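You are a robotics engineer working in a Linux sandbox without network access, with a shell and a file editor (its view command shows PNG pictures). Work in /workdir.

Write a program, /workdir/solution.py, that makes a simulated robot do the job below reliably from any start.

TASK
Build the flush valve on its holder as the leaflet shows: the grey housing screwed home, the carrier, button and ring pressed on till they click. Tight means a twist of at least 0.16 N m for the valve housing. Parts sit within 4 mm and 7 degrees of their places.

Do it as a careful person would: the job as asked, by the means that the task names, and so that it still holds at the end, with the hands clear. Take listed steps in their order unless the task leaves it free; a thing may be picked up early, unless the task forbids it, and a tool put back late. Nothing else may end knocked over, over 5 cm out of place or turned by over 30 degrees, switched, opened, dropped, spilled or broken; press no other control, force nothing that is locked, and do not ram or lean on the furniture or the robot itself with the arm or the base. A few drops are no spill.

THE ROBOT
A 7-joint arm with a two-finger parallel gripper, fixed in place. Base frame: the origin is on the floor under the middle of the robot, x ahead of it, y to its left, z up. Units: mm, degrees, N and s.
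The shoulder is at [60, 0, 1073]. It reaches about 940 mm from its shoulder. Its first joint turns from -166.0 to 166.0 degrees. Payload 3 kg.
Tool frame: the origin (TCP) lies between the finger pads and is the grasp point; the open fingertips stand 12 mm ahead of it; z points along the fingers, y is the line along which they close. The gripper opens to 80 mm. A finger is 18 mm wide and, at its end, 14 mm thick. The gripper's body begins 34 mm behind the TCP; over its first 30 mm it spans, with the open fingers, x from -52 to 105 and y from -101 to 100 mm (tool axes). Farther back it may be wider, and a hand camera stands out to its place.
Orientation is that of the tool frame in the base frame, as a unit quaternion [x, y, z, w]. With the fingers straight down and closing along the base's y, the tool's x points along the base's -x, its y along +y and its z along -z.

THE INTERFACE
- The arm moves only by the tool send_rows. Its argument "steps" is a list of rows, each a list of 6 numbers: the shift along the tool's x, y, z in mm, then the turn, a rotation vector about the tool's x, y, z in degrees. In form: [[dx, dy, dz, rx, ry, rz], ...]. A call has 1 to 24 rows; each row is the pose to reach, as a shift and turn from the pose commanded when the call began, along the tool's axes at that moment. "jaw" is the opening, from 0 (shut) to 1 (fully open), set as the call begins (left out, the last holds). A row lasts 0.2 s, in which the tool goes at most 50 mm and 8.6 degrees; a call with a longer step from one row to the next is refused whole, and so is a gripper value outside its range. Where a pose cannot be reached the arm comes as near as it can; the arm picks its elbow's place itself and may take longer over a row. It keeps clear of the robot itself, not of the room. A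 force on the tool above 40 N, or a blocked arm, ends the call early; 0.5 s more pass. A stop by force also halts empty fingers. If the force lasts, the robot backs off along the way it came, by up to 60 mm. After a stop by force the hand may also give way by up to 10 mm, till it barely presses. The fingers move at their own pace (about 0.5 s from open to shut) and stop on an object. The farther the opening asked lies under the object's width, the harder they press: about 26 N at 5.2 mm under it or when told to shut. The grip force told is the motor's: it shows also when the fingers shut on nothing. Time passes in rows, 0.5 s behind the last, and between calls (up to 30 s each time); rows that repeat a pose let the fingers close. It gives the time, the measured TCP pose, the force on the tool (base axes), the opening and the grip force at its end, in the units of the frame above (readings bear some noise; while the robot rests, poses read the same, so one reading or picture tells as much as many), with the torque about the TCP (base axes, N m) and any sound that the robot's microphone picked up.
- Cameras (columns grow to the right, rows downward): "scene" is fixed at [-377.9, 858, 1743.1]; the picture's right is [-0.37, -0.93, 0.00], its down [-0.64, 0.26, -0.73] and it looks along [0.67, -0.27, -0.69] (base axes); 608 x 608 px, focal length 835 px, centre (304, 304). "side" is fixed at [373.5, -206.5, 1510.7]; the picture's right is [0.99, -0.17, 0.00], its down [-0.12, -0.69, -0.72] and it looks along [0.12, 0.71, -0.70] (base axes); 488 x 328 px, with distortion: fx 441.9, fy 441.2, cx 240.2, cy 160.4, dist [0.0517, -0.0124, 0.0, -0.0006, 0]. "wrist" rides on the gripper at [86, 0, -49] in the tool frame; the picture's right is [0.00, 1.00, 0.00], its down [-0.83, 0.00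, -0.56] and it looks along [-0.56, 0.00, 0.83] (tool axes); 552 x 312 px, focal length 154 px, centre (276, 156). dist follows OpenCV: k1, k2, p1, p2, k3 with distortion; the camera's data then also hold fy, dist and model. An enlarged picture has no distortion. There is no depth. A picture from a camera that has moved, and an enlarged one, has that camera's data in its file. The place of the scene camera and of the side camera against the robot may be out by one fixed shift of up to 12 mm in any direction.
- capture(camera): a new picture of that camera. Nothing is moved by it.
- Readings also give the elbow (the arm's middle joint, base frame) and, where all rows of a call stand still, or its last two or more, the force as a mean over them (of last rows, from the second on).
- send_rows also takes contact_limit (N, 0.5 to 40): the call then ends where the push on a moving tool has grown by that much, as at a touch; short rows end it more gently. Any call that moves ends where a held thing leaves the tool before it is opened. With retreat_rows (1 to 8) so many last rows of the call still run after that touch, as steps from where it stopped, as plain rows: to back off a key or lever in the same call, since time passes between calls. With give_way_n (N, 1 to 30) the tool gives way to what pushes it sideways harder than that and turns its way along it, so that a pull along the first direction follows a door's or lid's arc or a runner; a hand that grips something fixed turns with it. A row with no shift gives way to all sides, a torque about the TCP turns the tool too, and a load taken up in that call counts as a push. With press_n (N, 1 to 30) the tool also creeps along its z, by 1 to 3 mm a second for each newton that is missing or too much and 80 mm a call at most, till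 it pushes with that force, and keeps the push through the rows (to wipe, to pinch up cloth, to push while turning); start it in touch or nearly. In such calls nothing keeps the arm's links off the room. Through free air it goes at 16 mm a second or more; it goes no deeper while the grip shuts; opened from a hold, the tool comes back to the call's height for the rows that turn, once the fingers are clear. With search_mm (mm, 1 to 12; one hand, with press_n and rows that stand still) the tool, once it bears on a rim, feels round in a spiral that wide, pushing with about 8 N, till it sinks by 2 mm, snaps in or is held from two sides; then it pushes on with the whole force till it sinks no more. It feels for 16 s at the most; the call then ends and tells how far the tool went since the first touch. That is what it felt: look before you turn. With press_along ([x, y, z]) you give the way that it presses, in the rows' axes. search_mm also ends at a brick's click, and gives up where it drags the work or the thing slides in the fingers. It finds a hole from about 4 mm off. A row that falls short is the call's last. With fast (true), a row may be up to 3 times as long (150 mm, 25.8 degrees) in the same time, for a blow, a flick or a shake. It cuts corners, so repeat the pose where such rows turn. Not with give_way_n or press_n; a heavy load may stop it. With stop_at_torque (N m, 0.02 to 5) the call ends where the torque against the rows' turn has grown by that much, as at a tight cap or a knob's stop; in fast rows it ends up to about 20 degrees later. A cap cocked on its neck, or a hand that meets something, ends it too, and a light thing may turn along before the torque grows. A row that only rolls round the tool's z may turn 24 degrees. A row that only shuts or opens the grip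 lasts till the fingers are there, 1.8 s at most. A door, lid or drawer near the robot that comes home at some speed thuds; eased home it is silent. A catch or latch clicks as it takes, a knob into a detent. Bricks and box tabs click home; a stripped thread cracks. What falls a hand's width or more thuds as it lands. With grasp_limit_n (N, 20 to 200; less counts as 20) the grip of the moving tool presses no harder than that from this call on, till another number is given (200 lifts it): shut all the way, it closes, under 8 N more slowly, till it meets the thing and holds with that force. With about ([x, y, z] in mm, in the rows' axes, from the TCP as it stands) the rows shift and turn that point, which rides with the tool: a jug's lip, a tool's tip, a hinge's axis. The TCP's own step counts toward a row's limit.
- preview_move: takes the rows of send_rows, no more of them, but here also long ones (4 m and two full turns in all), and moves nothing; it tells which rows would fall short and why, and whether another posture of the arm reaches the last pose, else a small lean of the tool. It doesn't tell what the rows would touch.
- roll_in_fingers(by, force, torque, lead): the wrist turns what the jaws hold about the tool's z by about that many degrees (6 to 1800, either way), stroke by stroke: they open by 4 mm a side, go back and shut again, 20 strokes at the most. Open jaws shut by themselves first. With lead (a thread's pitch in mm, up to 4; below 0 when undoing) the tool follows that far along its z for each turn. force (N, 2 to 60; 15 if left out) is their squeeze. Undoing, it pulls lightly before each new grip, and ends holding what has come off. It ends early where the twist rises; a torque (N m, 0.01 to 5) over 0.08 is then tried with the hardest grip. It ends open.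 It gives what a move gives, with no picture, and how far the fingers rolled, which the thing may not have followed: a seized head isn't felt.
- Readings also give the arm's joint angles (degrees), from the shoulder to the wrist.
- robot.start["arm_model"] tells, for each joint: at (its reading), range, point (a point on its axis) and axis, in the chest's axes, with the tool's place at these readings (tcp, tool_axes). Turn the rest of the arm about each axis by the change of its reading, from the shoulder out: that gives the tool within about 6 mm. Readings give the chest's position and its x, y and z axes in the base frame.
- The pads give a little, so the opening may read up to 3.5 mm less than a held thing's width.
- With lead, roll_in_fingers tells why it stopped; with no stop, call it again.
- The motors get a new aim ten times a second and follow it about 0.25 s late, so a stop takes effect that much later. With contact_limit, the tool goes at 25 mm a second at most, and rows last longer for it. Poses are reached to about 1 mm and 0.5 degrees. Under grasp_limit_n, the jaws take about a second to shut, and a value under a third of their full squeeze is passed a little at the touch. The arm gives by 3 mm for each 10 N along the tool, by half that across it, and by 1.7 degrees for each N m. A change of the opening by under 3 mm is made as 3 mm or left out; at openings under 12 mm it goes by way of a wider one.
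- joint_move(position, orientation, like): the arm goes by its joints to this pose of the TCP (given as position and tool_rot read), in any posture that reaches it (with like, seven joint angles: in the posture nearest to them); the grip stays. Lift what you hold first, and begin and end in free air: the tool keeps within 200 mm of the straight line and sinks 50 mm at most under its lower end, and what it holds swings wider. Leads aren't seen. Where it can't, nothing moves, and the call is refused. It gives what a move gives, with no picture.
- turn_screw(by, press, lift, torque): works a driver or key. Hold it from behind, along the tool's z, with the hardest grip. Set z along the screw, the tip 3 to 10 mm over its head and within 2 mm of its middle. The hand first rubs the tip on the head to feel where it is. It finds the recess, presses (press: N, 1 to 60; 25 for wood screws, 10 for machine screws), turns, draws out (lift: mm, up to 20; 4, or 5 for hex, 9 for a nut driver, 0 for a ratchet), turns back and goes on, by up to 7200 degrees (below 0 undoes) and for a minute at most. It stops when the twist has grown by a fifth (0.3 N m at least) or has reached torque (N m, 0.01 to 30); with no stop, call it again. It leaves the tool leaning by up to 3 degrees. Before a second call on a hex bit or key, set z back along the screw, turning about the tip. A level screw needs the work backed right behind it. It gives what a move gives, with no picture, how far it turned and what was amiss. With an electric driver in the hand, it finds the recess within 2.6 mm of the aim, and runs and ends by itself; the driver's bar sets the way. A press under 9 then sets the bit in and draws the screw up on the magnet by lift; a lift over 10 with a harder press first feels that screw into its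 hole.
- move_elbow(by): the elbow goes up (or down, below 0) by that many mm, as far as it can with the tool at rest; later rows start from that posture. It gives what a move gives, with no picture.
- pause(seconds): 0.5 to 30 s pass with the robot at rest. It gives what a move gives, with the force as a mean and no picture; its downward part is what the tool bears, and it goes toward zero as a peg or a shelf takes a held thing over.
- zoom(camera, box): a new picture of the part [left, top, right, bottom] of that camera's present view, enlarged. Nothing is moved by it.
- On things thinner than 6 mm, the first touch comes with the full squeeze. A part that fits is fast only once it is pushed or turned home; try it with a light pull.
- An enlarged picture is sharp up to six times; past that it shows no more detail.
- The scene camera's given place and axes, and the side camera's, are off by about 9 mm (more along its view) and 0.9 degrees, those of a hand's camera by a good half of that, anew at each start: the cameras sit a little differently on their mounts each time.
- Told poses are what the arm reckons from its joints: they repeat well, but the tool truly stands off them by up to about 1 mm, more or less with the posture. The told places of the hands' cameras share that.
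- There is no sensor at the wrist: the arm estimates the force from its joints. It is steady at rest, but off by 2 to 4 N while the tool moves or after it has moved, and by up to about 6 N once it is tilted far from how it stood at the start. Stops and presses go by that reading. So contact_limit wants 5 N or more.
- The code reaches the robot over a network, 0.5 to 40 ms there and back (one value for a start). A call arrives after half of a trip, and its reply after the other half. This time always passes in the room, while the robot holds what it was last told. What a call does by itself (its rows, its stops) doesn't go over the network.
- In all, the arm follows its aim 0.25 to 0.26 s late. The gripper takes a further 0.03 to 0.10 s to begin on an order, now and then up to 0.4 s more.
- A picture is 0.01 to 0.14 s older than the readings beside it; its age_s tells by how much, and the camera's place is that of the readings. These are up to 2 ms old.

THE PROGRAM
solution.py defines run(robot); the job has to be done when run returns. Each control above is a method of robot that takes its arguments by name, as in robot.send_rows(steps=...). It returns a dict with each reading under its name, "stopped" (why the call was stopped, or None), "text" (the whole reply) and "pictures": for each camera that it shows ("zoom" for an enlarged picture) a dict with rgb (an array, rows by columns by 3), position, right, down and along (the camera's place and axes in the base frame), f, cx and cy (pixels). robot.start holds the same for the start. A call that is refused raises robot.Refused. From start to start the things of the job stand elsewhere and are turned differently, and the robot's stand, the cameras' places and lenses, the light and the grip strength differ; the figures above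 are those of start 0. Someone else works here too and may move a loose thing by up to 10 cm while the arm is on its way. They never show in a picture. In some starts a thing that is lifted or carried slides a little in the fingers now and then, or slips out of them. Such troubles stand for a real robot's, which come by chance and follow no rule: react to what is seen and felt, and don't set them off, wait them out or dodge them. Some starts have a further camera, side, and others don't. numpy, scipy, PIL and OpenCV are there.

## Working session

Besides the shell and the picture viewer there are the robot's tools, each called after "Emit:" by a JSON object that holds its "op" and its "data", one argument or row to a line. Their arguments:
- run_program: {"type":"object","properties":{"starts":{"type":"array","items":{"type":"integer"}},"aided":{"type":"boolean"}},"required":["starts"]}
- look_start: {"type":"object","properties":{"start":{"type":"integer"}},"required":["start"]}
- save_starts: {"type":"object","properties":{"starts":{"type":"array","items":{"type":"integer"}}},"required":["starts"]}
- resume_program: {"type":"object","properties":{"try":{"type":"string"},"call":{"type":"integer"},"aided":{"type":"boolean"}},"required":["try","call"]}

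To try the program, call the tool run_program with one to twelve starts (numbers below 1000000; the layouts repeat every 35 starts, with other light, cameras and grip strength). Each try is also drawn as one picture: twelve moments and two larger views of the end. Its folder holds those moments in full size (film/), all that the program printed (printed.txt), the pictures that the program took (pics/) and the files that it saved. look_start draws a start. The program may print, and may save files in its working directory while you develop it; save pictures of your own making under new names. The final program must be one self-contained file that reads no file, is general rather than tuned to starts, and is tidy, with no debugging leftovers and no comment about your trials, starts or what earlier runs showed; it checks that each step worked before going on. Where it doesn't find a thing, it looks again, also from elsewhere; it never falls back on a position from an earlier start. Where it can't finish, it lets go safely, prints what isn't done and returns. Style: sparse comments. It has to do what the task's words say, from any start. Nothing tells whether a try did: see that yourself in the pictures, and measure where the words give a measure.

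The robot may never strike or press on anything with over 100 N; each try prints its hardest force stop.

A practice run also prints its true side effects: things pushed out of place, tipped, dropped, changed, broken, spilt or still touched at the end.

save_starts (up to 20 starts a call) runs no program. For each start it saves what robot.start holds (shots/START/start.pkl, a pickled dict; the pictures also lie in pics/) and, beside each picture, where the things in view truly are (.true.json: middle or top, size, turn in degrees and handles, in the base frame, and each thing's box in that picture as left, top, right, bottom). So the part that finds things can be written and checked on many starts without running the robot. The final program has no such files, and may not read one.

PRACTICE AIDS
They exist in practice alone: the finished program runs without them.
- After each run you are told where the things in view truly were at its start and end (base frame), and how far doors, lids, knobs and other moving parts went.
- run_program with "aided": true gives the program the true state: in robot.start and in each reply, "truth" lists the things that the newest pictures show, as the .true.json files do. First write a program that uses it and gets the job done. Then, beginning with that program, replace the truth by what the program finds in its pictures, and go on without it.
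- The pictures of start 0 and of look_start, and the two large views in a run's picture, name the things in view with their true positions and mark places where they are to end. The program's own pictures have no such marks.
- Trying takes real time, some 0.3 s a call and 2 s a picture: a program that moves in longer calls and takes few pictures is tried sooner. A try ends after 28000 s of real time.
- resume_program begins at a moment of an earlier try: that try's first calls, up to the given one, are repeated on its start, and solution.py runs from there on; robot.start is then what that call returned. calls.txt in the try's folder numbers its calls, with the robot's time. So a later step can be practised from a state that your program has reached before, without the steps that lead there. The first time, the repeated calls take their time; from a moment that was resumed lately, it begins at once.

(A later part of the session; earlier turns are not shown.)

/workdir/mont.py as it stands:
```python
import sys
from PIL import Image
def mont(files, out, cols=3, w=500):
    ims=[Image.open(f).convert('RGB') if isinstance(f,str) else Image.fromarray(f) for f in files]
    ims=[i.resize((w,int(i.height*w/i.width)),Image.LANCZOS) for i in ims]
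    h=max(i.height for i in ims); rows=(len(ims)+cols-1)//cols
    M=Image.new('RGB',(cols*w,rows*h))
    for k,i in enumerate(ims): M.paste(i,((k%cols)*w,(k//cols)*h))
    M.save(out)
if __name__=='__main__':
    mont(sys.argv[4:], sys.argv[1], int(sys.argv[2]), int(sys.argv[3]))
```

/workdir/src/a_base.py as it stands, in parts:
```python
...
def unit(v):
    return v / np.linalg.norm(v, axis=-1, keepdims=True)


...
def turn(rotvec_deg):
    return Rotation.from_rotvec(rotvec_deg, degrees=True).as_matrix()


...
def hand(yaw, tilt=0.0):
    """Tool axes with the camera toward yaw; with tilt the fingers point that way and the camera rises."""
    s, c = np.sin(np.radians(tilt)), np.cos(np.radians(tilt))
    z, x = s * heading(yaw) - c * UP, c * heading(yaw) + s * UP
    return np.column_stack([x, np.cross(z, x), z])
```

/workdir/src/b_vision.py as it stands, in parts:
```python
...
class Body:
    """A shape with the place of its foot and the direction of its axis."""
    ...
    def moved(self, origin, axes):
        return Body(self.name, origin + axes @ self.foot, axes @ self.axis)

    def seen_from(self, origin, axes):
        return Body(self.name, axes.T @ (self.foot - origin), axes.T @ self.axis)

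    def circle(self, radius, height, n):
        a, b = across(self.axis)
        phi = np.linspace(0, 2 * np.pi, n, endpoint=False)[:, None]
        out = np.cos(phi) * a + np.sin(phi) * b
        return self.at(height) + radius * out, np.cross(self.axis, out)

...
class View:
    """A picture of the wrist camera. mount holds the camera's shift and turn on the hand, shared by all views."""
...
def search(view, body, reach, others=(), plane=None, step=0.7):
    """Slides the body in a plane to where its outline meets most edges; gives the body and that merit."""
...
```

View /workdir/v/a.png

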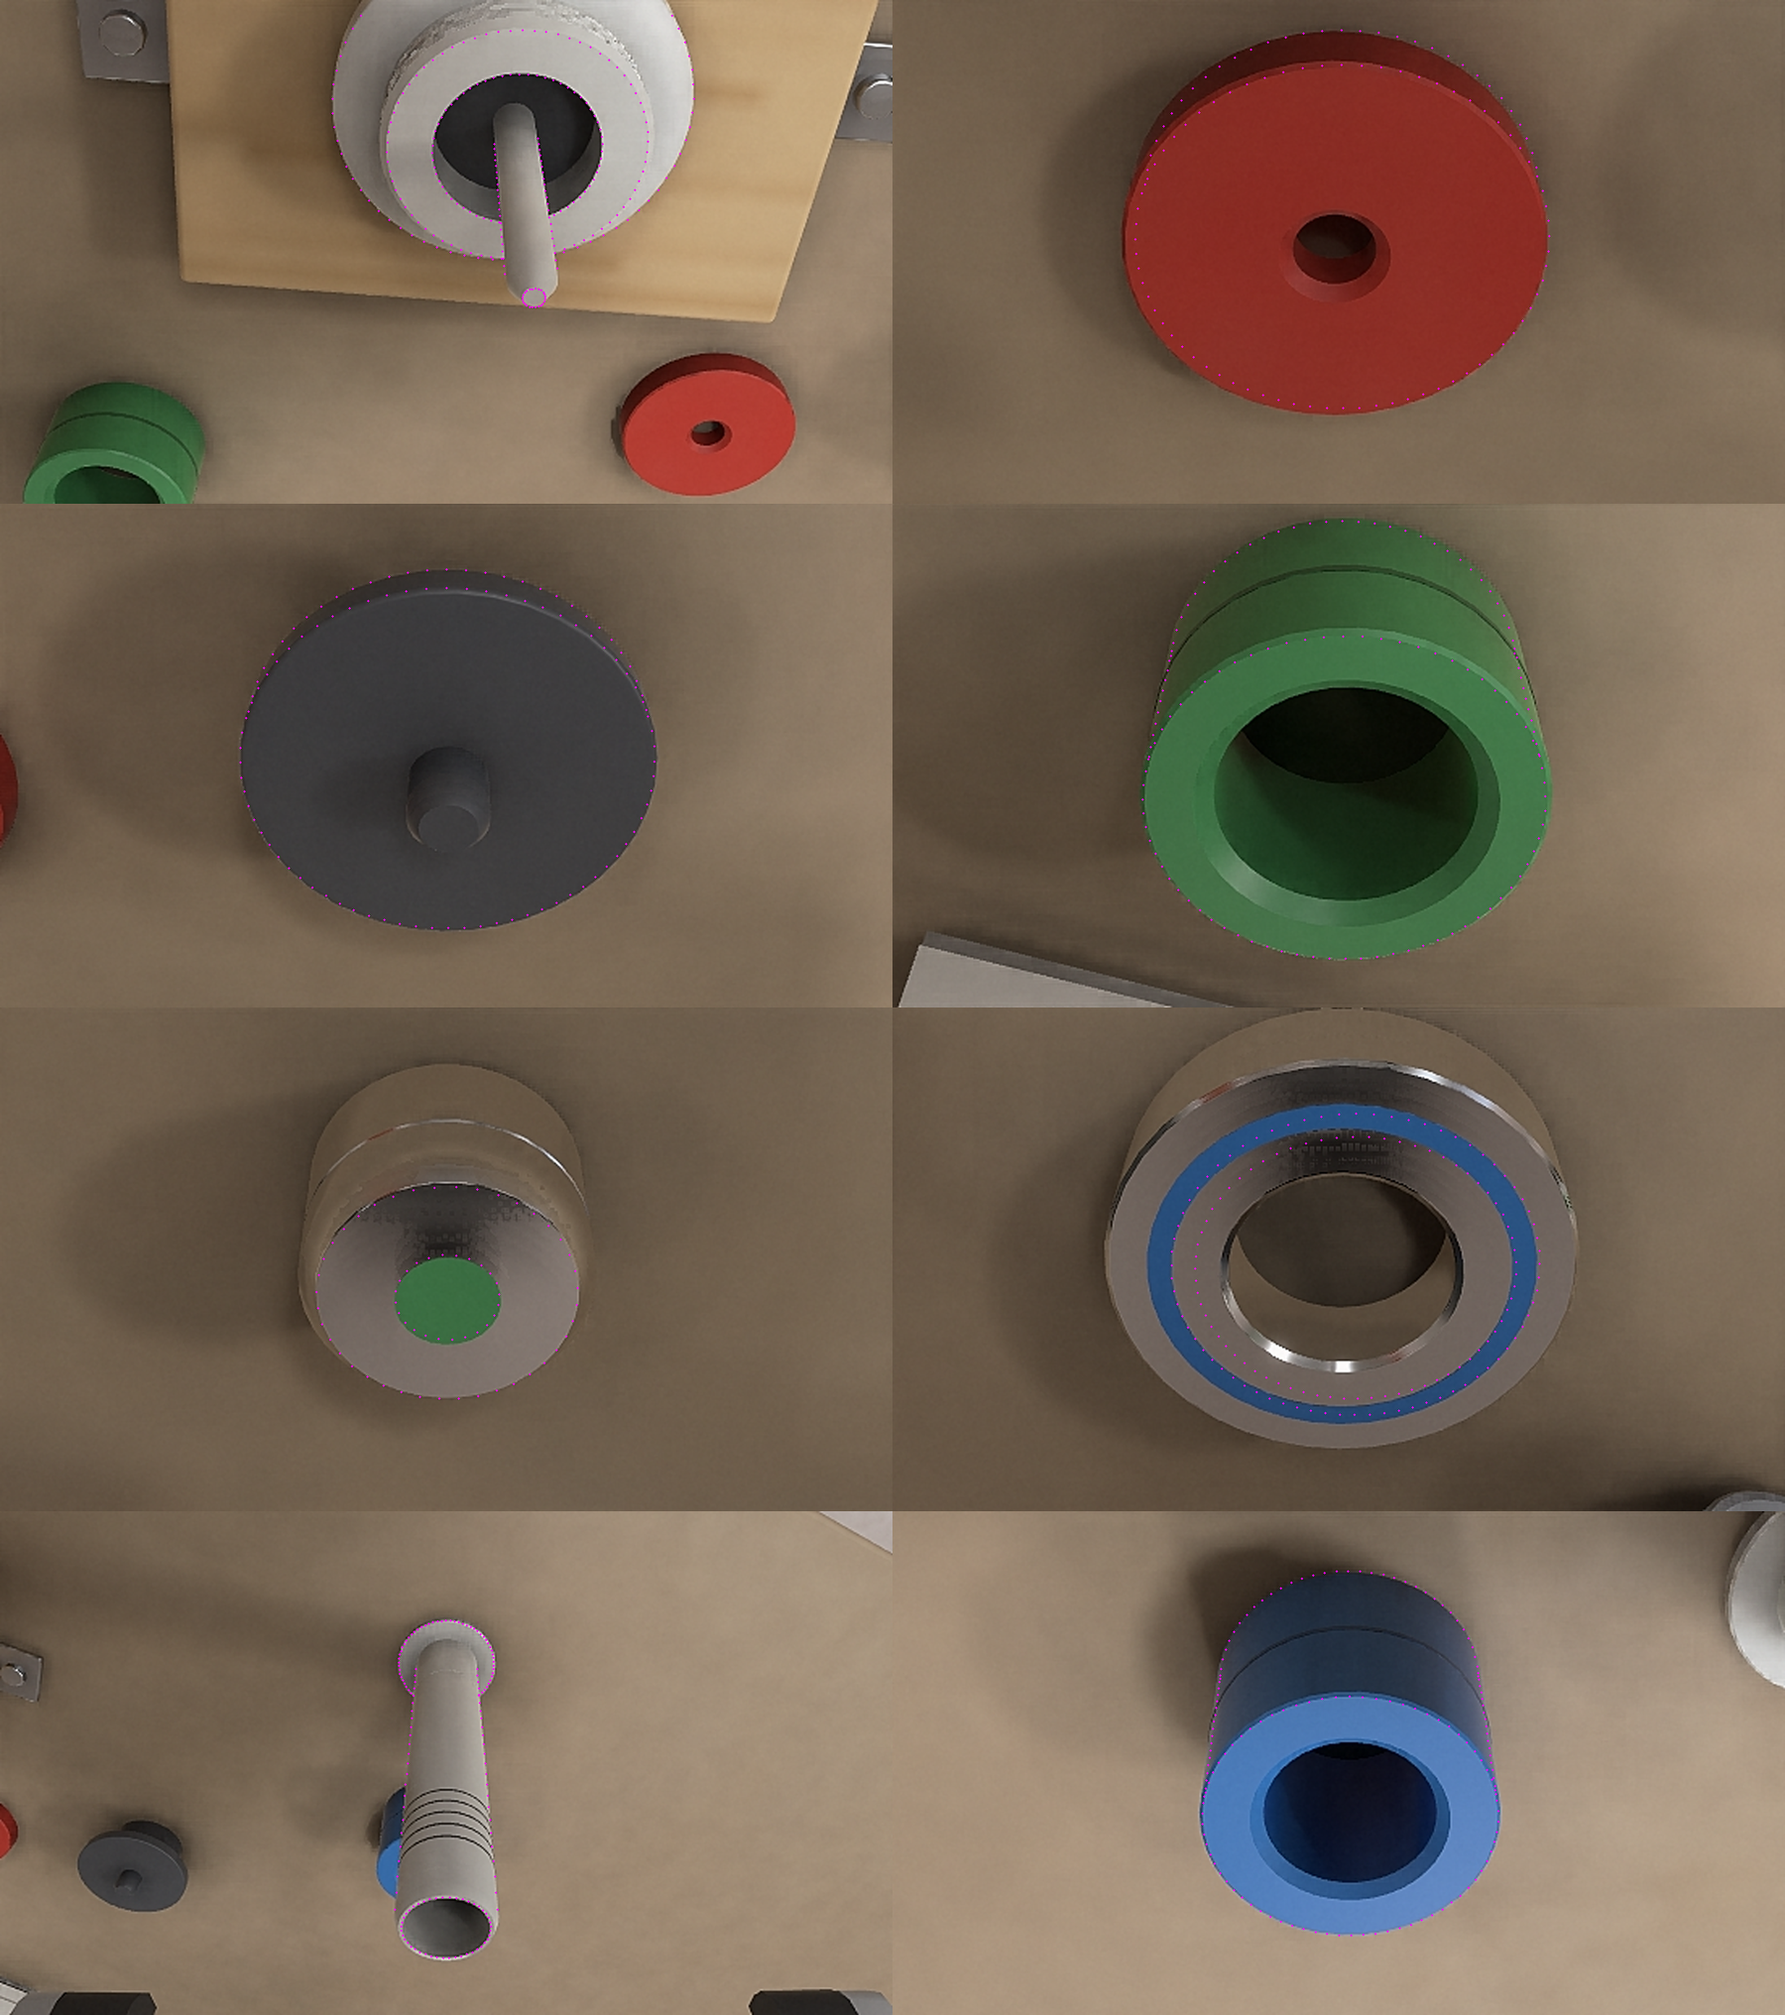

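```bash
cd /workdir; cat > src/d_arm.py <<'EOF'

# ---------------------------------------------------------------- the arm

class Chain:
    """The arm's kinematics, for many postures at once."""

    def __init__(self, start):
        model = start['arm_model']
        chest, axes = vec(*start['chest position']), np.array(start['chest axes'], float).T
        self.at, (self.low, self.high) = vec(*model['at']), np.array(model['range'], float).T
        self.points = chest + np.array(model['point']) @ axes.T
        self.axes = unit(np.array(model['axis']) @ axes.T)
        self.tcp = chest + axes @ vec(*model['tcp'])
        self.tool = Rotation.from_quat(start['tool_rot']).as_matrix()
        self.cross = [np.cross(np.eye(3), a) for a in self.axes]
        self.shoulder = self.points[0]

    def forward(self, q):
        """Tool place and axes, and each joint's point and axis."""
        d = np.radians(q - self.at)[..., None, None]
        rot, shift = np.tile(np.eye(3), (len(q), 1, 1)), np.zeros((len(q), 3))
        points, axes = [], []
        for i, k in enumerate(self.cross):
            points.append(rot @ self.points[i] + shift)
            axes.append(rot @ self.axes[i])
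            rot = rot @ (np.eye(3) + np.sin(d[:, i]) * k + (1 - np.cos(d[:, i])) * (k @ k))
            shift = points[-1] - rot @ self.points[i]
        return rot @ self.tcp + shift, rot @ self.tool, np.stack(points, 1), np.stack(axes, 1)

    def margin(self, q):
        return np.minimum(q - self.low, self.high - q).min(-1)

    def solve(self, tcp, tool, q, rounds=40, ease=30.0):
        """Postures near q that reach the poses, kept off the joints' ends; and which of them do reach."""
        q = np.array(np.broadcast_to(q, (len(tcp), 7)), float)
        for k in range(rounds + 1):
            p, rot, points, axes = self.forward(q)
            miss = np.hstack([(tcp - p) / 300, Rotation.from_matrix(tool @ rot.transpose(0, 2, 1)).as_rotvec()])
            size = np.linalg.norm(miss, axis=1, keepdims=True)
            if k == rounds:
                return q, size[:, 0] < 0.004
            jac = np.concatenate([np.cross(axes, p[:, None] - points) / 300, axes], 2)
            inverse = jac @ np.linalg.inv(jac.transpose(0, 2, 1) @ jac + (0.05 * size[..., None] ** 2 + 1e-4) * np.eye(6))
            away = np.radians(np.maximum(self.low + ease - q, 0) - np.maximum(q - self.high + ease, 0))
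            away *= 0.5 * (k < rounds - 3)
            step = away + (inverse @ (miss - (away[:, None] @ jac)[:, 0])[..., None])[..., 0]
            step *= np.minimum(1, 0.4 / np.maximum(np.abs(step).max(1, keepdims=True), 1e-9))
            q = np.clip(q + np.degrees(step), self.low + 1, self.high - 1)

EOF
cat > t2.py <<'EOF'
from dev import *
s=pickle.load(open('shots/0/start.pkl','rb')); ch=Chain(s)
o=pickle.load(open('runs/004_start0/geo0.pkl','rb'))
Q=np.array([p['q'] for p in o]); p,R,_,_=ch.forward(Q)
print((p-np.array([v['tcp'] for v in o])).std(0),(p-np.array([v['tcp'] for v in o])).mean(0))
import time
for rad in (560,640,720,780):
  for tilt in (90,80):
    print('rad',rad,'tilt',tilt)
    for psi in range(-130,131,20):
        P=vec(60+rad,0,850); Rt=hand(psi,tilt)
        rng=np.random.default_rng(0); seeds=np.array([[rng.uniform(-40,40),rng.uniform(10,60),rng.uniform(-50,50),rng.uniform(60,120),rng.uniform(-150,150),rng.uniform(0,120),rng.uniform(-190,100)] for _ in range(60)])
        q,ok=ch.solve(np.tile(P,(60,1)),np.tile(Rt,(60,1,1)),seeds)
        _,_,pts,ax=ch.forward(q)
        sc=np.where(ok,np.minimum(ch.margin(q),30)+0.1*(pts[:,3,2]-1100)+0.2*(pts[:,4,2]-850),-999); k=sc.argmax()
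        if ok[k] and psi>=-10: print('  ',psi,q[k].round(),'margin',ch.margin(q[k]).round(),'elbow',pts[k,3].round(),'wrist',pts[k,4].round())
EOF
python3 t2.py
```

```text
[0.44 0.42 0.4 ] [-0.2  -0.11  0.1 ]
rad 560 tilt 90
   -10 [  59.   45.  -45.  141. -149.   70.   23.] margin 15.0 elbow [ 244.  197. 1257.] wrist [422.  70. 931.]
   10 [-60.  45.  45. 141. 149.  70. -23.] margin 15.0 elbow [ 244. -198. 1256.] wrist [422. -70. 931.]
   30 [-23.  32.   9. 138. 133.  79.   5.] margin 31.0 elbow [ 282.  -82. 1298.] wrist [437. -97. 938.]
   50 [-24.  36.   5. 129. 108.  82.  14.] margin 45.0 elbow [ 292.  -96. 1282.] wrist [ 471. -145.  935.]
   70 [-22.  41.   0. 116.  88.  91.  22.] margin 58.0 elbow [ 311. -101. 1255.] wrist [ 518. -183.  932.]
   90 [-18.  49.  -5. 100.  73. 103.  28.] margin 50.0 elbow [ 337.  -96. 1217.] wrist [ 579. -207.  928.]
   110 [-14.  59.  -8.  81.  62. 118.  31.] margin 40.0 elbow [ 361.  -87. 1164.] wrist [ 648. -210.  926.]
   130 [-16.  73.  -1.  55.  48. 132.  36.] margin 26.0 elbow [ 373.  -91. 1089.] wrist [ 714. -191.  922.]
rad 560 tilt 80
   -10 [  45.   31.  -36.  141. -159.   61.   12.] margin 5.0 elbow [ 250.  121. 1309.] wrist [437.  51. 971.]
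   10 [-46.  32.  37. 141. 159.  61. -13.] margin 5.0 elbow [ 250. -124. 1308.] wrist [437. -52. 971.]
   30 [-26.  27.  13. 137. 133.  65.   7.] margin 31.0 elbow [ 263.  -76. 1317.] wrist [451. -85. 972.]
   50 [-20.  31.   3. 130. 108.  72.  18.] margin 44.0 elbow [ 279.  -74. 1303.] wrist [ 477. -127.  968.]
   70 [-19.  36.  -1. 119.  86.  81.  25.] margin 55.0 elbow [ 299.  -84. 1279.] wrist [ 520. -166.  965.]
   90 [-16.  44.  -5. 104.  70.  94.  29.] margin 55.0 elbow [ 326.  -83. 1244.] wrist [ 578. -190.  962.]
   110 [-13.  53.  -7.  86.  57. 108.  30.] margin 46.0 elbow [ 352.  -79. 1197.] wrist [ 644. -194.  961.]
   130 [ -9.  65. -10.  64.  48. 125.  28.] margin 34.0 elbow [ 374.  -65. 1134.] wrist [ 710. -173.  962.]
rad 640 tilt 90
   -10 [  52.   50.  -44.  126. -151.   63.   22.] margin 13.0 elbow [ 277.  184. 1232.] wrist [502.  68. 932.]
   10 [-49.  48.  42. 126. 152.  64. -20.] margin 12.0 elbow [ 281. -173. 1240.] wrist [501. -65. 933.]
   30 [-24.  39.  13. 123. 133.  71.   8.] margin 31.0 elbow [ 305.  -89. 1270.] wrist [515. -93. 937.]
   50 [-19.  42.   3. 114. 111.  79.  21.] margin 53.0 elbow [ 320.  -85. 1251.] wrist [ 543. -138.  932.]
   70 [-19.  49.  -0. 101.  91.  90.  30.] margin 50.0 elbow [ 338.  -94. 1217.] wrist [ 588. -179.  926.]
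   90 [-17.  59.  -4.  81.  77. 104.  37.] margin 40.0 elbow [ 359.  -95. 1163.] wrist [ 647. -207.  920.]
   110 [-18.  76.  -1.  50.  66. 120.  47.] margin 23.0 elbow [ 370. -102. 1070.] wrist [ 710. -216.  910.]
rad 640 tilt 80
   -10 [  32.   36.  -28.  126. -161.   55.    8.] margin 3.0 elbow [ 287.   97. 1286.] wrist [516.  45. 972.]
   10 [-33.  36.  29. 126. 161.  54.  -9.] margin 3.0 elbow [ 286. -102. 1285.] wrist [517. -46. 972.]
   30 [-19.  34.  10. 123. 134.  59.  13.] margin 30.0 elbow [ 296.  -65. 1289.] wrist [527. -77. 971.]
   50 [-19.  38.   5. 115. 108.  67.  25.] margin 56.0 elbow [ 308.  -76. 1271.] wrist [ 550. -122.  965.]
   70 [-16.  45.  -1. 103.  87.  80.  33.] margin 54.0 elbow [ 329.  -80. 1240.] wrist [ 590. -163.  959.]
   90 [-15.  54.  -4.  85.  72.  96.  38.] margin 45.0 elbow [ 352.  -85. 1192.] wrist [ 646. -192.  955.]
   110 [-12.  69. -10.  58.  66. 116.  41.] margin 30.0 elbow [ 374.  -80. 1113.] wrist [ 711. -201.  951.]
rad 720 tilt 90
   -10 [  44.   56.  -42.  109. -152.   54.   19.] margin 12.0 elbow [ 311.  166. 1200.] wrist [581.  65. 933.]
   10 [-43.  55.  41. 109. 152.  55. -19.] margin 12.0 elbow [ 312. -163. 1202.] wrist [581. -64. 933.]
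   30 [-23.  47.  16. 106. 132.  62.  12.] margin 32.0 elbow [ 331.  -91. 1230.] wrist [591. -87. 936.]
   50 [-18.  51.   6.  97. 110.  73.  28.] margin 48.0 elbow [ 345.  -84. 1209.] wrist [ 615. -132.  928.]
   70 [-17.  60.   1.  81.  92.  87.  39.] margin 39.0 elbow [ 361.  -90. 1162.] wrist [ 657. -175.  918.]
   90 [-17.  76.  -0.  51.  79. 104.  52.] margin 23.0 elbow [ 371.  -99. 1069.] wrist [ 711. -207.  905.]
rad 720 tilt 80
   -10 [  27.   44.  -25.  108. -161.   46.    7.] margin 3.0 elbow [ 320.   91. 1248.] wrist [596.  43. 972.]
   10 [-26.  44.  25. 108. 161.  46.  -6.] margin 3.0 elbow [ 321.  -89. 1248.] wrist [596. -43. 972.]
   30 [-12.  42.   5. 106. 133.  54.  20.] margin 31.0 elbow [ 330.  -48. 1251.] wrist [601. -68. 967.]
   50 [-16.  47.   5.  98. 106.  63.  32.] margin 52.0 elbow [ 338.  -71. 1228.] wrist [ 621. -116.  959.]
   70 [-15.  55.   1.  84.  87.  79.  42.] margin 44.0 elbow [ 355.  -81. 1186.] wrist [ 659. -161.  951.]
   90 [-16.  69.  -0.  58.  72.  97.  50.] margin 30.0 elbow [ 371.  -92. 1108.] wrist [ 712. -194.  941.]
rad 780 tilt 90
   -10 [  41.   65.  -45.   93. -149.   45.   20.] margin 15.0 elbow [ 332.  160. 1156.] wrist [642.  66. 933.]
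   10 [-41.  65.  45.  93. 149.  45. -20.] margin 15.0 elbow [ 332. -160. 1156.] wrist [642. -66. 933.]
   30 [-14.  53.   8.  92. 134.  60.  20.] margin 30.0 elbow [ 356.  -60. 1197.] wrist [646. -77. 933.]
   50 [-16.  59.   6.  82. 108.  69.  35.] margin 40.0 elbow [ 363.  -79. 1165.] wrist [ 669. -126.  922.]
   70 [-16.  71.   1.  60.  92.  86.  49.] margin 28.0 elbow [ 374.  -86. 1098.] wrist [ 707. -172.  908.]
rad 780 tilt 80
   -10 [  22.   52.  -24.   92. -159.   38.    5.] margin 5.0 elbow [ 345.   82. 1209.] wrist [656.  41. 972.]
   10 [-23.  52.  25.  92. 159.  38.  -6.] margin 5.0 elbow [ 345.  -86. 1208.] wrist [656. -42. 972.]
   30 [-14.  51.  10.  91. 128.  47.  24.] margin 36.0 elbow [ 351.  -57. 1210.] wrist [658. -64. 965.]
   50 [-12.  55.   2.  83. 105.  62.  40.] margin 44.0 elbow [ 361.  -61. 1185.] wrist [ 673. -111.  953.]
   70 [-12.  66.  -3.  64.  88.  80.  51.] margin 33.0 elbow [ 374.  -72. 1126.] wrist [ 710. -159.  941.]
```

```bash
cd /workdir; cat > src/e_hand.py <<'EOF'

class Arm:
    """Moves, readings and pictures."""

    def __init__(self, robot):
        self.robot, self.chain = robot, Chain(robot.start)
        self.mount = np.zeros(6)
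        self.sounds = []
        self.read(robot.start)

    def read(self, reply):
        self.reply = reply
        self.tcp, self.axes = vec(*reply['position']), Rotation.from_quat(reply['tool_rot']).as_matrix()
        self.q, self.width = vec(*reply['joint angles']), reply['width']
        self.force = vec(*reply.get('mean force', reply['force']))
        self.sounds += [line for line in reply['text'].splitlines() if 'sound' in line or 'heard' in line]
        return reply

    def send(self, rows, **options):
        return self.read(self.robot.send_rows(steps=[[float(x) for x in row] for row in rows], **options))

    def follow(self, poses, **options):
        """Goes through the poses, a row each; gives why it stopped, or None."""
        for i in range(0, len(poses), 24):
            rows = [[*self.axes.T @ (p - self.tcp), *Rotation.from_matrix(self.axes.T @ r).as_rotvec(degrees=True)]
                    for p, r in poses[i:i + 24]]
            if self.send(rows, **options)['stopped']:
                return self.reply['stopped']
        return None

    def move(self, tcp, axes=None, step=30.0, **options):
        axes = self.axes if axes is None else axes
        return self.follow(line(self.tcp, self.axes, tcp, axes, step), **options)

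    def jaws(self, opening, **options):
        self.send([[0] * 6] * 2, jaw=float(np.clip(opening / 80, 0, 1)), **options)

    def rest(self, seconds=0.5):
        self.read(self.robot.pause(seconds=seconds))

    def jump(self, tcp, axes, q):
        self.read(self.robot.joint_move(position=tcp.tolist(), orientation=Rotation.from_matrix(axes).as_quat().tolist(),
                                        like=q.tolist()))

    def picture(self, points=None):
        """The wrist camera's view, enlarged to take in the points."""
        if points is None:
            picture = self.robot.capture(camera='wrist')['pictures']['wrist']
        else:
            whole = self.robot.start['pictures']['wrist']
            size = vec(whole['rgb'].shape[1], whole['rgb'].shape[0])
            d = ((points - self.tcp) @ self.axes - EYE - self.mount[:3]) @ EYE_AXES @ turn(self.mount[3:])
            uv = np.clip(vec(whole['cx'], whole['cy']) + whole['f'] * d[:, :2] / np.maximum(d[:, 2:], 1), 0, size)
            half = size * np.clip((np.ptp(uv, axis=0) / size).max() + 0.02, 1 / 6, 0.999) / 2
            middle = np.clip((uv.min(0) + uv.max(0)) / 2, half, size - half)
            box = [int(round(x)) for x in (*(middle - half), *(middle + half))]
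            picture = self.robot.zoom(camera='wrist', box=box)['pictures']['zoom']
        told = np.column_stack([picture['right'], picture['down'], picture['along']]) @ EYE_AXES.T
        axes = Rotation.from_matrix([told, self.axes]).mean().as_matrix()
        tcp = (self.tcp + picture['position'] - axes @ EYE) / 2
        return View(picture, tcp, axes, self.width, self.mount)


def line(p0, r0, p1, r1, step):
    w = Rotation.from_matrix(r0.T @ r1).as_rotvec(degrees=True)
    n = int(max(1, np.ceil(np.linalg.norm(p1 - p0) / step), np.ceil(np.linalg.norm(w) / 7)))
    return [(p0 + (p1 - p0) * k / n, r0 @ turn(w * k / n)) for k in range(1, n + 1)]


def around(body, margin):
    return np.vstack([body.circle(body.shape.radius + margin, h, 12)[0] for h in (-margin, body.shape.height + margin)])

EOF
cat > exp_common.py <<'EOF'
import pickle
SAVE=[]
def keep(tag,v,**kw):
    SAVE.append(dict(tag=tag,rgb=v.rgb,f=v.f,cx=v.centre[0]+.5,cy=v.centre[1]+.5,tcp=v.tcp,axes=v.axes,width=v.width,**kw)); pickle.dump(SAVE,open('views.pkl','wb')); return v
def say(a,tag):
    r=a.reply; extra={k:v for k,v in r.items() if k not in ('text','t','position','tool_rot','force','wrist_torque','width','finger_force','joint angles','elbow','chest position','chest axes','pictures','truth','stopped',"joints allow a turn about the tool's z of",'arm_model')}
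    print(f"{tag}: t={r['t']} p={r['position']} F={r['force']} T={r['wrist_torque']} w={r['width']} ff={r['finger_force']} stop={r['stopped']} {extra}")
def outside(a,P,half,cam='side'):
    c=a.robot.start['pictures'][cam] if cam in a.robot.start['pictures'] else a.robot.capture(camera=cam)['pictures'][cam]
    d=P-c['position']; z=d@c['along']
    u=c['cx']+c['f']*(d@c['right'])/z; v=c['cy']+c['f']*(d@c['down'])/z; h=half*c['f']/z
    return a.robot.zoom(camera=cam,box=[int(u-h),int(v-h),int(u+h),int(v+h)])
np.set_printoptions(precision=2,suppress=True,linewidth=200)
EOF
cat > exp1.py <<'EOF'
def run(robot):
    a=Arm(robot); a.mount[:]=[-6,-.66,6.7,-.42,.04,.32]
    T={'seal':(462,628),'carrier':(386,673),'green':(589,532),'button':(402,366),'ring':(657,205),'pipe':(202,628),'blue':(241,707)}
    H=vec(439.0,508.6,0)
    def pick(n,z,yaw,safe,opening=70):
        P=vec(*T[n],z); R=hand(yaw)
        a.move(vec(*a.tcp[:2],safe)); a.move(vec(*P[:2],safe),R,jaw=opening/80)
        b=Body(n,[*T[n],740])
        a.move(P+UP*45,R); keep(n+'_pre',a.picture(around(b,3)))
        a.move(P,R,step=15); a.move(P,R); say(a,'at '+n); keep(n+'_open',a.picture(around(b,3)))
        a.jaws(0); say(a,'shut'); keep(n+'_shut',a.picture(around(b,3)))
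        h=b.seen_from(a.tcp,a.axes)
        a.move(vec(*P[:2],safe),R); say(a,'lifted'); 
        v=keep(n+'_held',a.picture(around(h.moved(a.tcp,a.axes),3)))
        b,m=search(v,h.moved(v.tcp,v.axes),3); b,s=fit([v],b,shift=(3,3,.3),lean=1 if n=='pipe' else .01,pivot=z-740)
        h=b.seen_from(v.tcp,v.axes); print('held',h.foot,h.axis,m,s)
        return h
    def over(h,z,R): return vec(*H[:2],z)-R@h.foot
    R=hand(230)
    h=pick('seal',753.5,230,900)
    a.move(over(h,880,R),R); a.move(over(h,845,R),R); a.move(over(h,845,R),R); say(a,'over'); keep('seal_over',a.picture(np.vstack([around(h.moved(a.tcp,a.axes),3),around(Body('base',[*H[:2],758]),0)])))
    a.move(over(h,775,R),R,step=4,contact_limit=6); say(a,'down'); a.rest(); say(a,'rest'); print(h.moved(a.tcp,a.axes).foot)
    a.jaws(60); say(a,'open'); a.move(a.tcp+UP*100); keep('seal_on',a.picture(around(Body('base',[*H[:2],758]),0)))
    h=pick('pipe',872,250,1030,50)
    a.move(over(h,870,R),R); a.move(over(h,870,R),R); say(a,'over'); keep('pipe_over',a.picture(np.vstack([around(h.moved(a.tcp,a.axes),3),around(Body('base',[*H[:2],758]),0)])))
    outside(a,H+UP*850,90); a.move(over(h,835,R),R)
    a.move(over(h,780,R),R,step=4,contact_limit=6); say(a,'down'); a.rest(); say(a,'rest'); print(h.moved(a.tcp,a.axes).foot)
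    a.jaws(50); say(a,'open'); a.move(a.tcp+UP*70); keep('pipe_on',a.picture(around(Body('pipe',[*H[:2],790]),5)))
    h=pick('blue',778,250,1010)
    a.move(over(h,970,R),R); a.move(over(h,970,R),R); say(a,'over'); keep('blue_over',a.picture(np.vstack([around(h.moved(a.tcp,a.axes),3),around(Body('blue',[*H[:2],900]),0)])))
    a.move(over(h,947,R),R)
    a.move(over(h,860,R),R,step=4,contact_limit=6); say(a,'down'); a.rest(); say(a,'rest'); print(h.moved(a.tcp,a.axes).foot)
    a.move(a.tcp+UP*4); a.jaws(70); say(a,'open'); a.move(a.tcp+UP*90); say(a,'up'); keep('blue_on',a.picture(around(Body('pipe',[*H[:2],790]),5)))
    outside(a,H+UP*850,110)
EOF
cat > mk.sh <<'EOF'
#!/bin/bash
cat src/[a-e]_*.py exp_common.py $1 > solution.py
EOF
chmod +x mk.sh; ./mk.sh exp1.py
```

```text
(no output)
```

Emit:
{"op": "run_program", "data": {
  "starts": [0],
  "aided": true
}}

```text
start 0: the program ran to its end; ended at 60 s after 63 calls; force stops 0; side effects: none; picture: runs/005_start0/film.png
truly, at the start (base frame, mm): valve seal middle [462.0, 628.0, 744.0], turned 140.0 degrees; overflow pipe middle [202.0, 628.0, 815.0], turned 20.0 degrees; large float middle [241.0, 707.0, 760.0], turned -53.0 degrees; small float middle [589.0, 532.0, 753.0], turned 47.0 degrees; valve housing middle [729.0, 275.0, 769.0], turned 79.0 degrees; button carrier middle [386.0, 673.0, 757.0], turned -96.0 degrees; half flush button middle [402.0, 366.0, 749.0], turned -144.0 degrees; full flush ring middle [657.0, 205.0, 746.0], turned 154.0 degrees
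truly, at the end (base frame, mm): valve seal middle [439.0, 509.0, 822.0], turned 139.0 degrees; overflow pipe middle [547.0, 448.0, 766.0], turned 85.0 degrees; large float middle [63.0, 647.0, 764.0], turned -146.0 degrees; small float middle [589.0, 532.0, 753.0], turned 47.0 degrees; valve housing middle [729.0, 275.0, 769.0], turned 79.0 degrees; button carrier middle [386.0, 673.0, 757.0], turned -96.0 degrees; half flush button middle [402.0, 366.0, 749.0], turned -144.0 degrees; full flush ring middle [657.0, 205.0, 746.0], turned 154.0 degrees; flush valve leaflet middle [633.0, 755.0, 873.0], turned -60.0 degrees
 {}
shut: t=28.6 p=[202.8, 627.8, 871.6] F=[-1.5, 1.6, 2.0] T=[-0.28, -0.27, 0.16] w=25.9 ff=26.3 stop=None {'mean force': [-1.57, 1.62, 2.05]}
lifted: t=30.4 p=[201.5, 627.9, 1029.8] F=[-0.1, 0.0, 0.8] T=[-0.1, -0.05, 0.13] w=25.9 ff=26.5 stop=None {}
held [  0.75  -0.84 130.92] [-0.02  0.   -1.  ] 0.7424984217316595 1.0
over: t=33.8 p=[438.9, 510.2, 1001.0] F=[0.1, 0.4, -0.5] T=[-0.16, -0.03, 0.23] w=25.9 ff=26.0 stop=None {}
down: t=36.0 p=[437.7, 509.8, 962.0] F=[-1.8, 1.4, 1.7] T=[-0.1, -0.18, 0.14] w=25.9 ff=26.2 stop=stopped in row 3: the force on the tool changed by as much as was asked; the commanded pose now lies on the row's line, as far along as the tool got {'stopped in row 3': "the force on the tool changed by as much as was asked; the commanded pose now lies on the row's line, as far along as the tool got"}
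rest: t=37.1 p=[437.8, 509.8, 962.0] F=[-2.0, 1.3, 1.7] T=[-0.12, -0.18, 0.14] w=25.9 ff=25.3 stop=None {'mean force': [-1.92, 1.25, 1.81]}
[438.07 508.45 831.08]
open: t=38.2 p=[437.8, 509.8, 962.0] F=[-0.9, 0.0, 0.3] T=[-0.09, -0.07, 0.16] w=49.9 ff=0.0 stop=None {'mean force': [-1.07, 0.3, 0.59]}
at blue: t=46.7 p=[240.9, 706.5, 777.7] F=[-0.6, 1.0, 0.8] T=[-0.2, 0.0, 0.24] w=69.8 ff=0.1 stop=None {}
shut: t=47.9 p=[241.0, 706.5, 777.8] F=[-0.6, 1.0, 0.8] T=[-0.22, 0.0, 0.24] w=45.3 ff=26.1 stop=None {'mean force': [-0.62, 1.01, 0.83]}
lifted: t=50.1 p=[241.3, 706.9, 1009.3] F=[-0.4, 0.7, 0.6] T=[-0.24, 0.08, 0.28] w=45.3 ff=25.9 stop=None {}
held [ 1.37 -0.27 36.7 ] [ 0.  0. -1.] 0.6196972588889471 0.6136363636363636
over: t=53.5 p=[439.5, 511.1, 1007.1] F=[-1.0, 0.8, 1.5] T=[-0.25, -0.06, 0.18] w=45.3 ff=26.2 stop=None {}
down: t=55.4 p=[440.4, 509.6, 984.3] F=[0.1, 2.0, 2.6] T=[-0.34, -0.05, -0.03] w=45.3 ff=26.3 stop=stopped in row 3: the force on the tool changed by as much as was asked; the commanded pose now lies on the row's line, as far along as the tool got {'stopped in row 3': "the force on the tool changed by as much as was asked; the commanded pose now lies on the row's line, as far along as the tool got"}
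rest: t=56.4 p=[440.0, 508.6, 984.8] F=[-0.6, 1.0, 2.3] T=[-0.26, -0.09, 0.15] w=45.3 ff=26.1 stop=None {'mean force': [-0.32, 1.32, 2.53]}
[439.33 507.37 948.1 ]
open: t=58.3 p=[439.8, 508.6, 988.2] F=[-0.2, 0.6, 2.2] T=[-0.16, -0.05, 0.18] w=70.3 ff=0.1 stop=None {'mean force': [-0.14, 0.64, 2.1], 'heard': 'thud'}
up: t=59.4 p=[440.1, 508.5, 1078.5] F=[-1.6, 1.6, -0.3] T=[-0.15, -0.15, 0.11] w=70.3 ff=0.1 stop=None {}
```

```bash
cd /workdir; cut -c1-330 runs/005_start0/printed.txt | head -14; cat runs/005_start0/calls.txt | tr '\n' ';'; python3 - <<'EOF'
import pickle
from mont import mont
o=pickle.load(open('runs/005_start0/views.pkl','rb')); print([v['tag'] for v in o])
mont([v['rgb'] for v in o],'v/a.png',4,480)
EOF
```

```text
at seal: t=8.4 p=[461.9, 627.9, 753.4] F=[-2.5, -0.2, 1.5] T=[-0.06, -0.25, 0.16] w=70.0 ff=0.0 stop=None {}
shut: t=10.1 p=[461.9, 628.0, 753.5] F=[-1.9, -0.3, 1.3] T=[-0.08, -0.18, 0.16] w=42.6 ff=25.7 stop=None {'mean force': [-1.97, -0.29, 1.36]}
lifted: t=11.7 p=[461.8, 627.8, 899.6] F=[-1.6, 1.9, 0.6] T=[-0.24, -0.12, 0.19] w=42.6 ff=25.7 stop=None {}
held [ 0.72 -0.11 12.97] [-0. -0. -1.] 0.6437768998219916 0.735632183908046
over: t=14.9 p=[439.0, 509.1, 857.9] F=[-2.5, 1.3, -0.1] T=[-0.1, -0.16, 0.12] w=42.6 ff=25.6 stop=None {}
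down: t=17.1 p=[439.5, 509.2, 836.6] F=[-2.3, 0.8, 2.3] T=[-0.26, -0.11, 0.27] w=42.6 ff=25.2 stop=stopped in row 8: the force on the tool changed by as much as was asked; the commanded pose now lies on the row's line, as far along as the tool got {'stopped in row 8': "the force on the tool changed by as much as was asked; the c
rest: t=18.2 p=[439.5, 509.2, 836.6] F=[-2.1, 1.0, 1.4] T=[-0.26, -0.11, 0.28] w=42.6 ff=25.5 stop=None {'mean force': [-2.11, 1.1, 1.57]}
[439.08 508.61 823.63]
open: t=19.1 p=[439.5, 509.2, 836.6] F=[-1.8, 1.4, 1.3] T=[-0.26, -0.11, 0.27] w=59.6 ff=0.1 stop=None {'mean force': [-1.86, 1.38, 1.25]}
at pipe: t=27.4 p=[202.7, 627.9, 871.7] F=[-1.5, 1.6, 2.0] T=[-0.28, -0.26, 0.15] w=49.6 ff=0.0 stop=None {}
shut: t=28.6 p=[202.8, 627.8, 871.6] F=[-1.5, 1.6, 2.0] T=[-0.28, -0.27, 0.16] w=25.9 ff=26.3 stop=None {'mean force': [-1.57, 1.62, 2.05]}
lifted: t=30.4 p=[201.5, 627.9, 1029.8] F=[-0.1, 0.0, 0.8] T=[-0.1, -0.05, 0.13] w=25.9 ff=26.5 stop=None {}
held [  0.75  -0.84 130.92] [-0.02  0.   -1.  ] 0.7424984217316595 1.0
over: t=33.8 p=[438.9, 510.2, 1001.0] F=[0.1, 0.4, -0.5] T=[-0.16, -0.03, 0.23] w=25.9 ff=26.0 stop=None {}
1 1.8 s send_rows;2 4.9 s send_rows;3 6.2 s send_rows;4 6.3 s zoom;5 7.6 s send_rows;6 8.4 s send_rows;7 8.4 s zoom;8 10.1 s send_rows;9 10.1 s zoom;10 11.7 s send_rows;11 11.7 s zoom;12 13.3 s send_rows;13 14.2 s send_rows;14 14.9 s send_rows;15 15.0 s zoom;16 17.1 s send_rows;17 18.2 s pause;18 19.1 s send_rows;19 20.4 s send_rows;20 20.5 s zoom;21 21.8 s send_rows;22 24.2 s send_rows;23 25.5 s send_rows;24 25.5 s zoom;25 26.7 s send_rows;26 27.4 s send_rows;27 27.5 s zoom;28 28.6 s send_rows;29 28.6 s zoom;30 30.4 s send_rows;31 30.4 s zoom;32 33.1 s send_rows;33 33.8 s send_rows;34 33.8 s zoom;35 33.9 s zoom;36 34.8 s send_rows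;37 36.0 s send_rows;38 37.1 s pause;39 38.2 s send_rows;40 39.3 s send_rows;41 39.4 s zoom;42 40.1 s send_rows;43 42.7 s send_rows;44 44.6 s send_rows;45 44.6 s zoom;46 46.0 s send_rows;47 46.7 s send_rows;48 46.8 s zoom;49 47.9 s send_rows;50 48.0 s zoom;51 50.1 s send_rows;52 50.1 s zoom;53 52.7 s send_rows;54 53.5 s send_rows;55 53.5 s zoom;56 54.3 s send_rows;57 55.4 s send_rows;58 56.4 s pause;59 57.1 s send_rows;60 58.3 s send_rows;61 59.4 s send_rows;62 59.5 s zoom;63 59.5 s zoom;['seal_pre', 'seal_open', 'seal_shut', 'seal_held', 'seal_over', 'seal_on', 'pipe_pre', 'pipe_open', 'pipe_shut', 'pipe_held', 'pipe_over', 'pipe_on', 'blue_pre', 'blue_open', 'blue_shut', 'blue_held', 'blue_over', 'blue_on']
```

View /workdir/v/a.png

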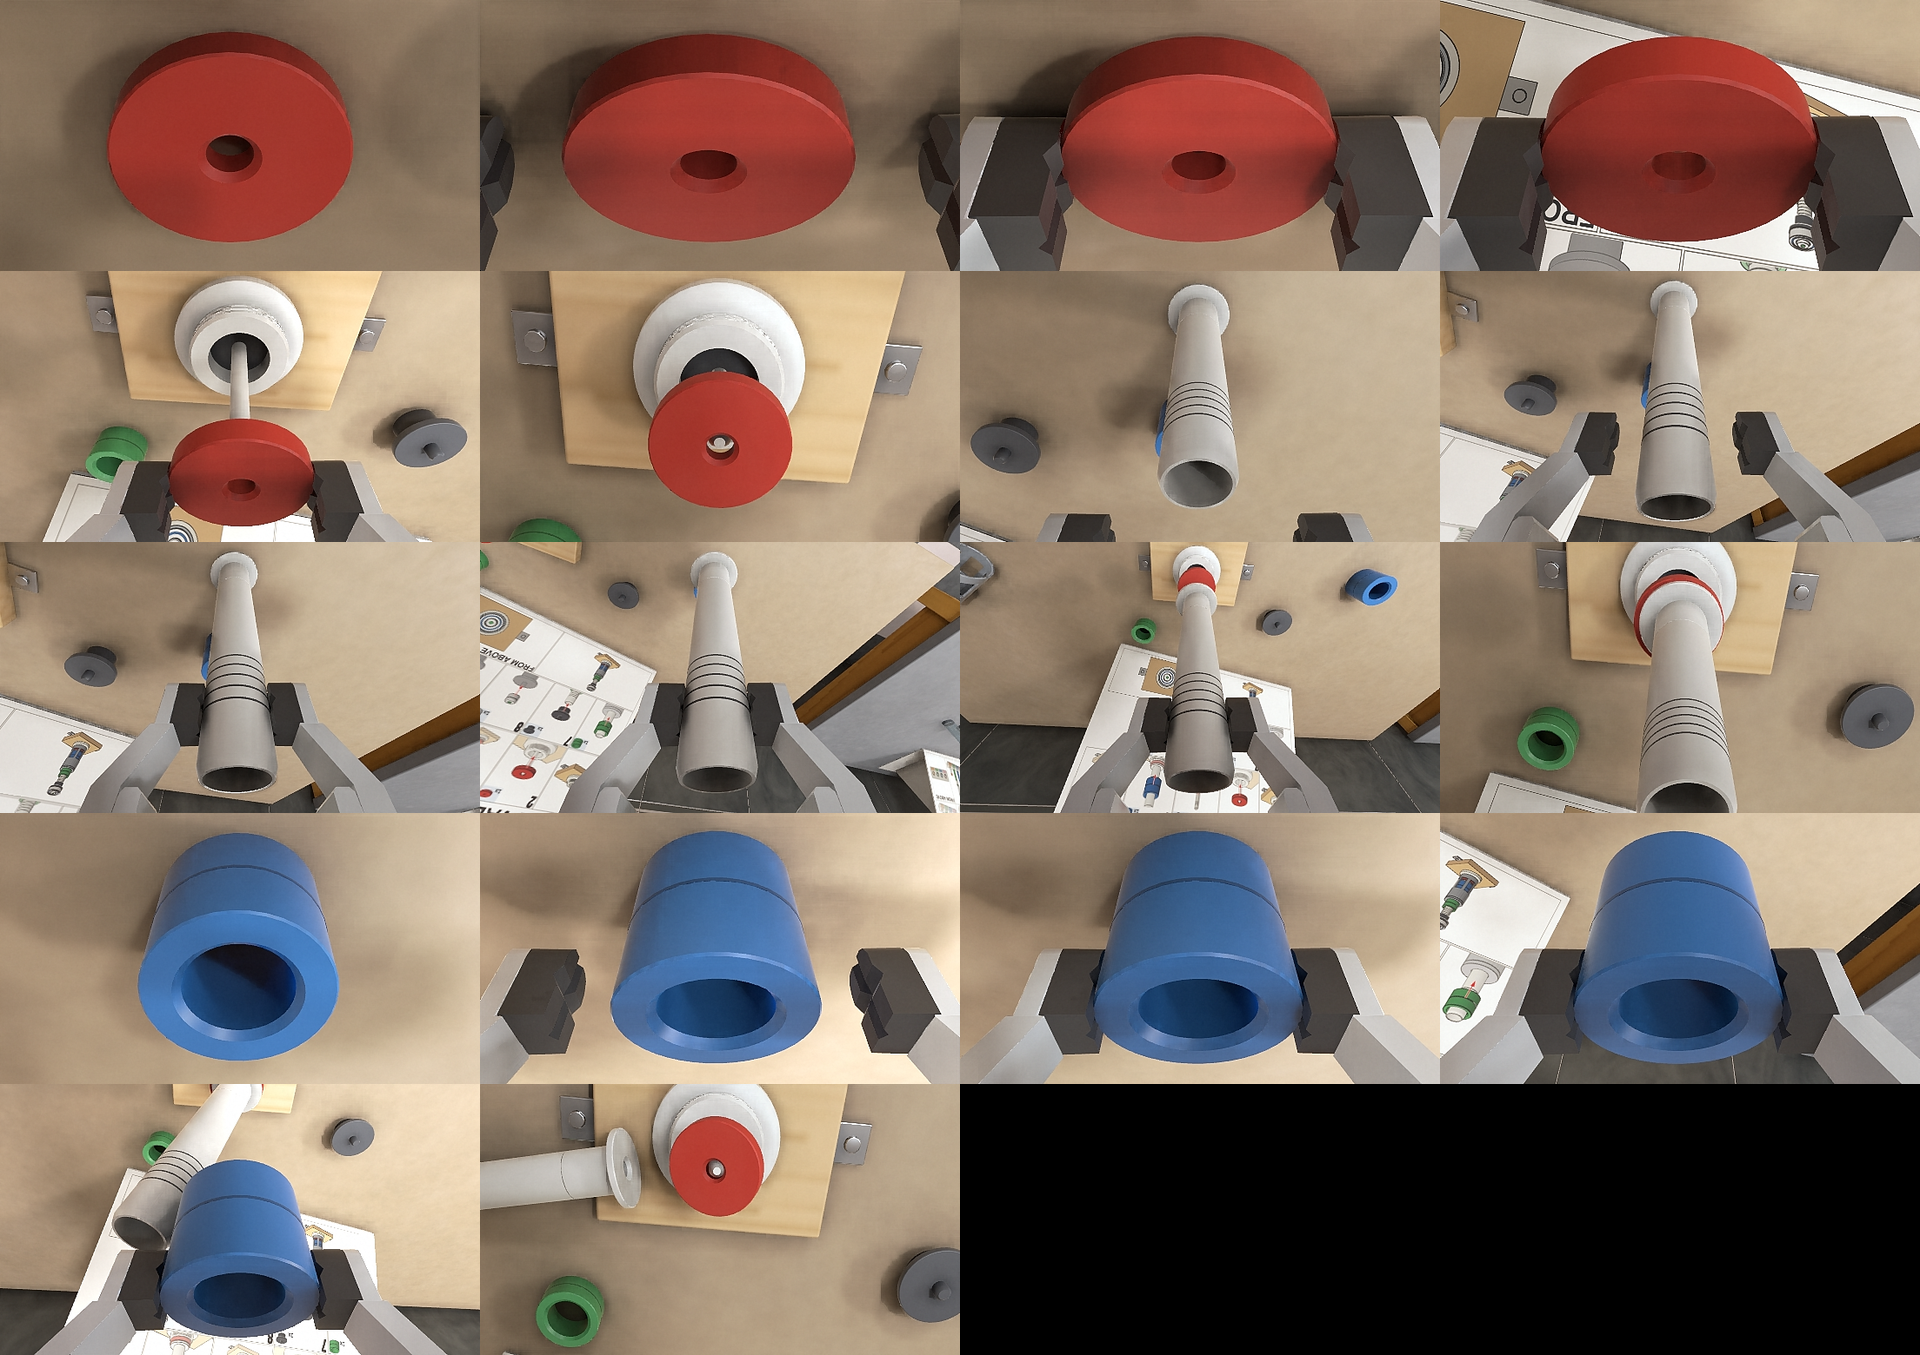

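```bash
cd /workdir; cat >> exp_common.py <<'EOF'
def short(a,tag):
    r=a.reply; print(f"{tag}: p={r['position']} F={r.get('mean force',r['force'])} T={r['wrist_torque']} w={r['width']} ff={r['finger_force']} {(r['stopped'] or '')[:90]} {r.get('heard','')}")
EOF
cat > exp2.py <<'EOF'
def run(robot):
    robot.start.setdefault('arm_model',None)
    print([k for k in robot.start], list(robot.start['pictures']))
    a=Arm.__new__(Arm); a.robot=robot; a.mount=vec(-6,-.66,6.7,-.42,.04,.32); a.sounds=[]
    a.read(robot.pause(seconds=0.5))
    a.send([[0,0,16,0,0,0]]); short(a,'pre')
    for k in range(22):
        a.send([[0,0,2,0,0,0]]*3); short(a,k)
        if a.force[2]>25: break
EOF
./mk.sh exp2.py
```

```text
(no output)
```

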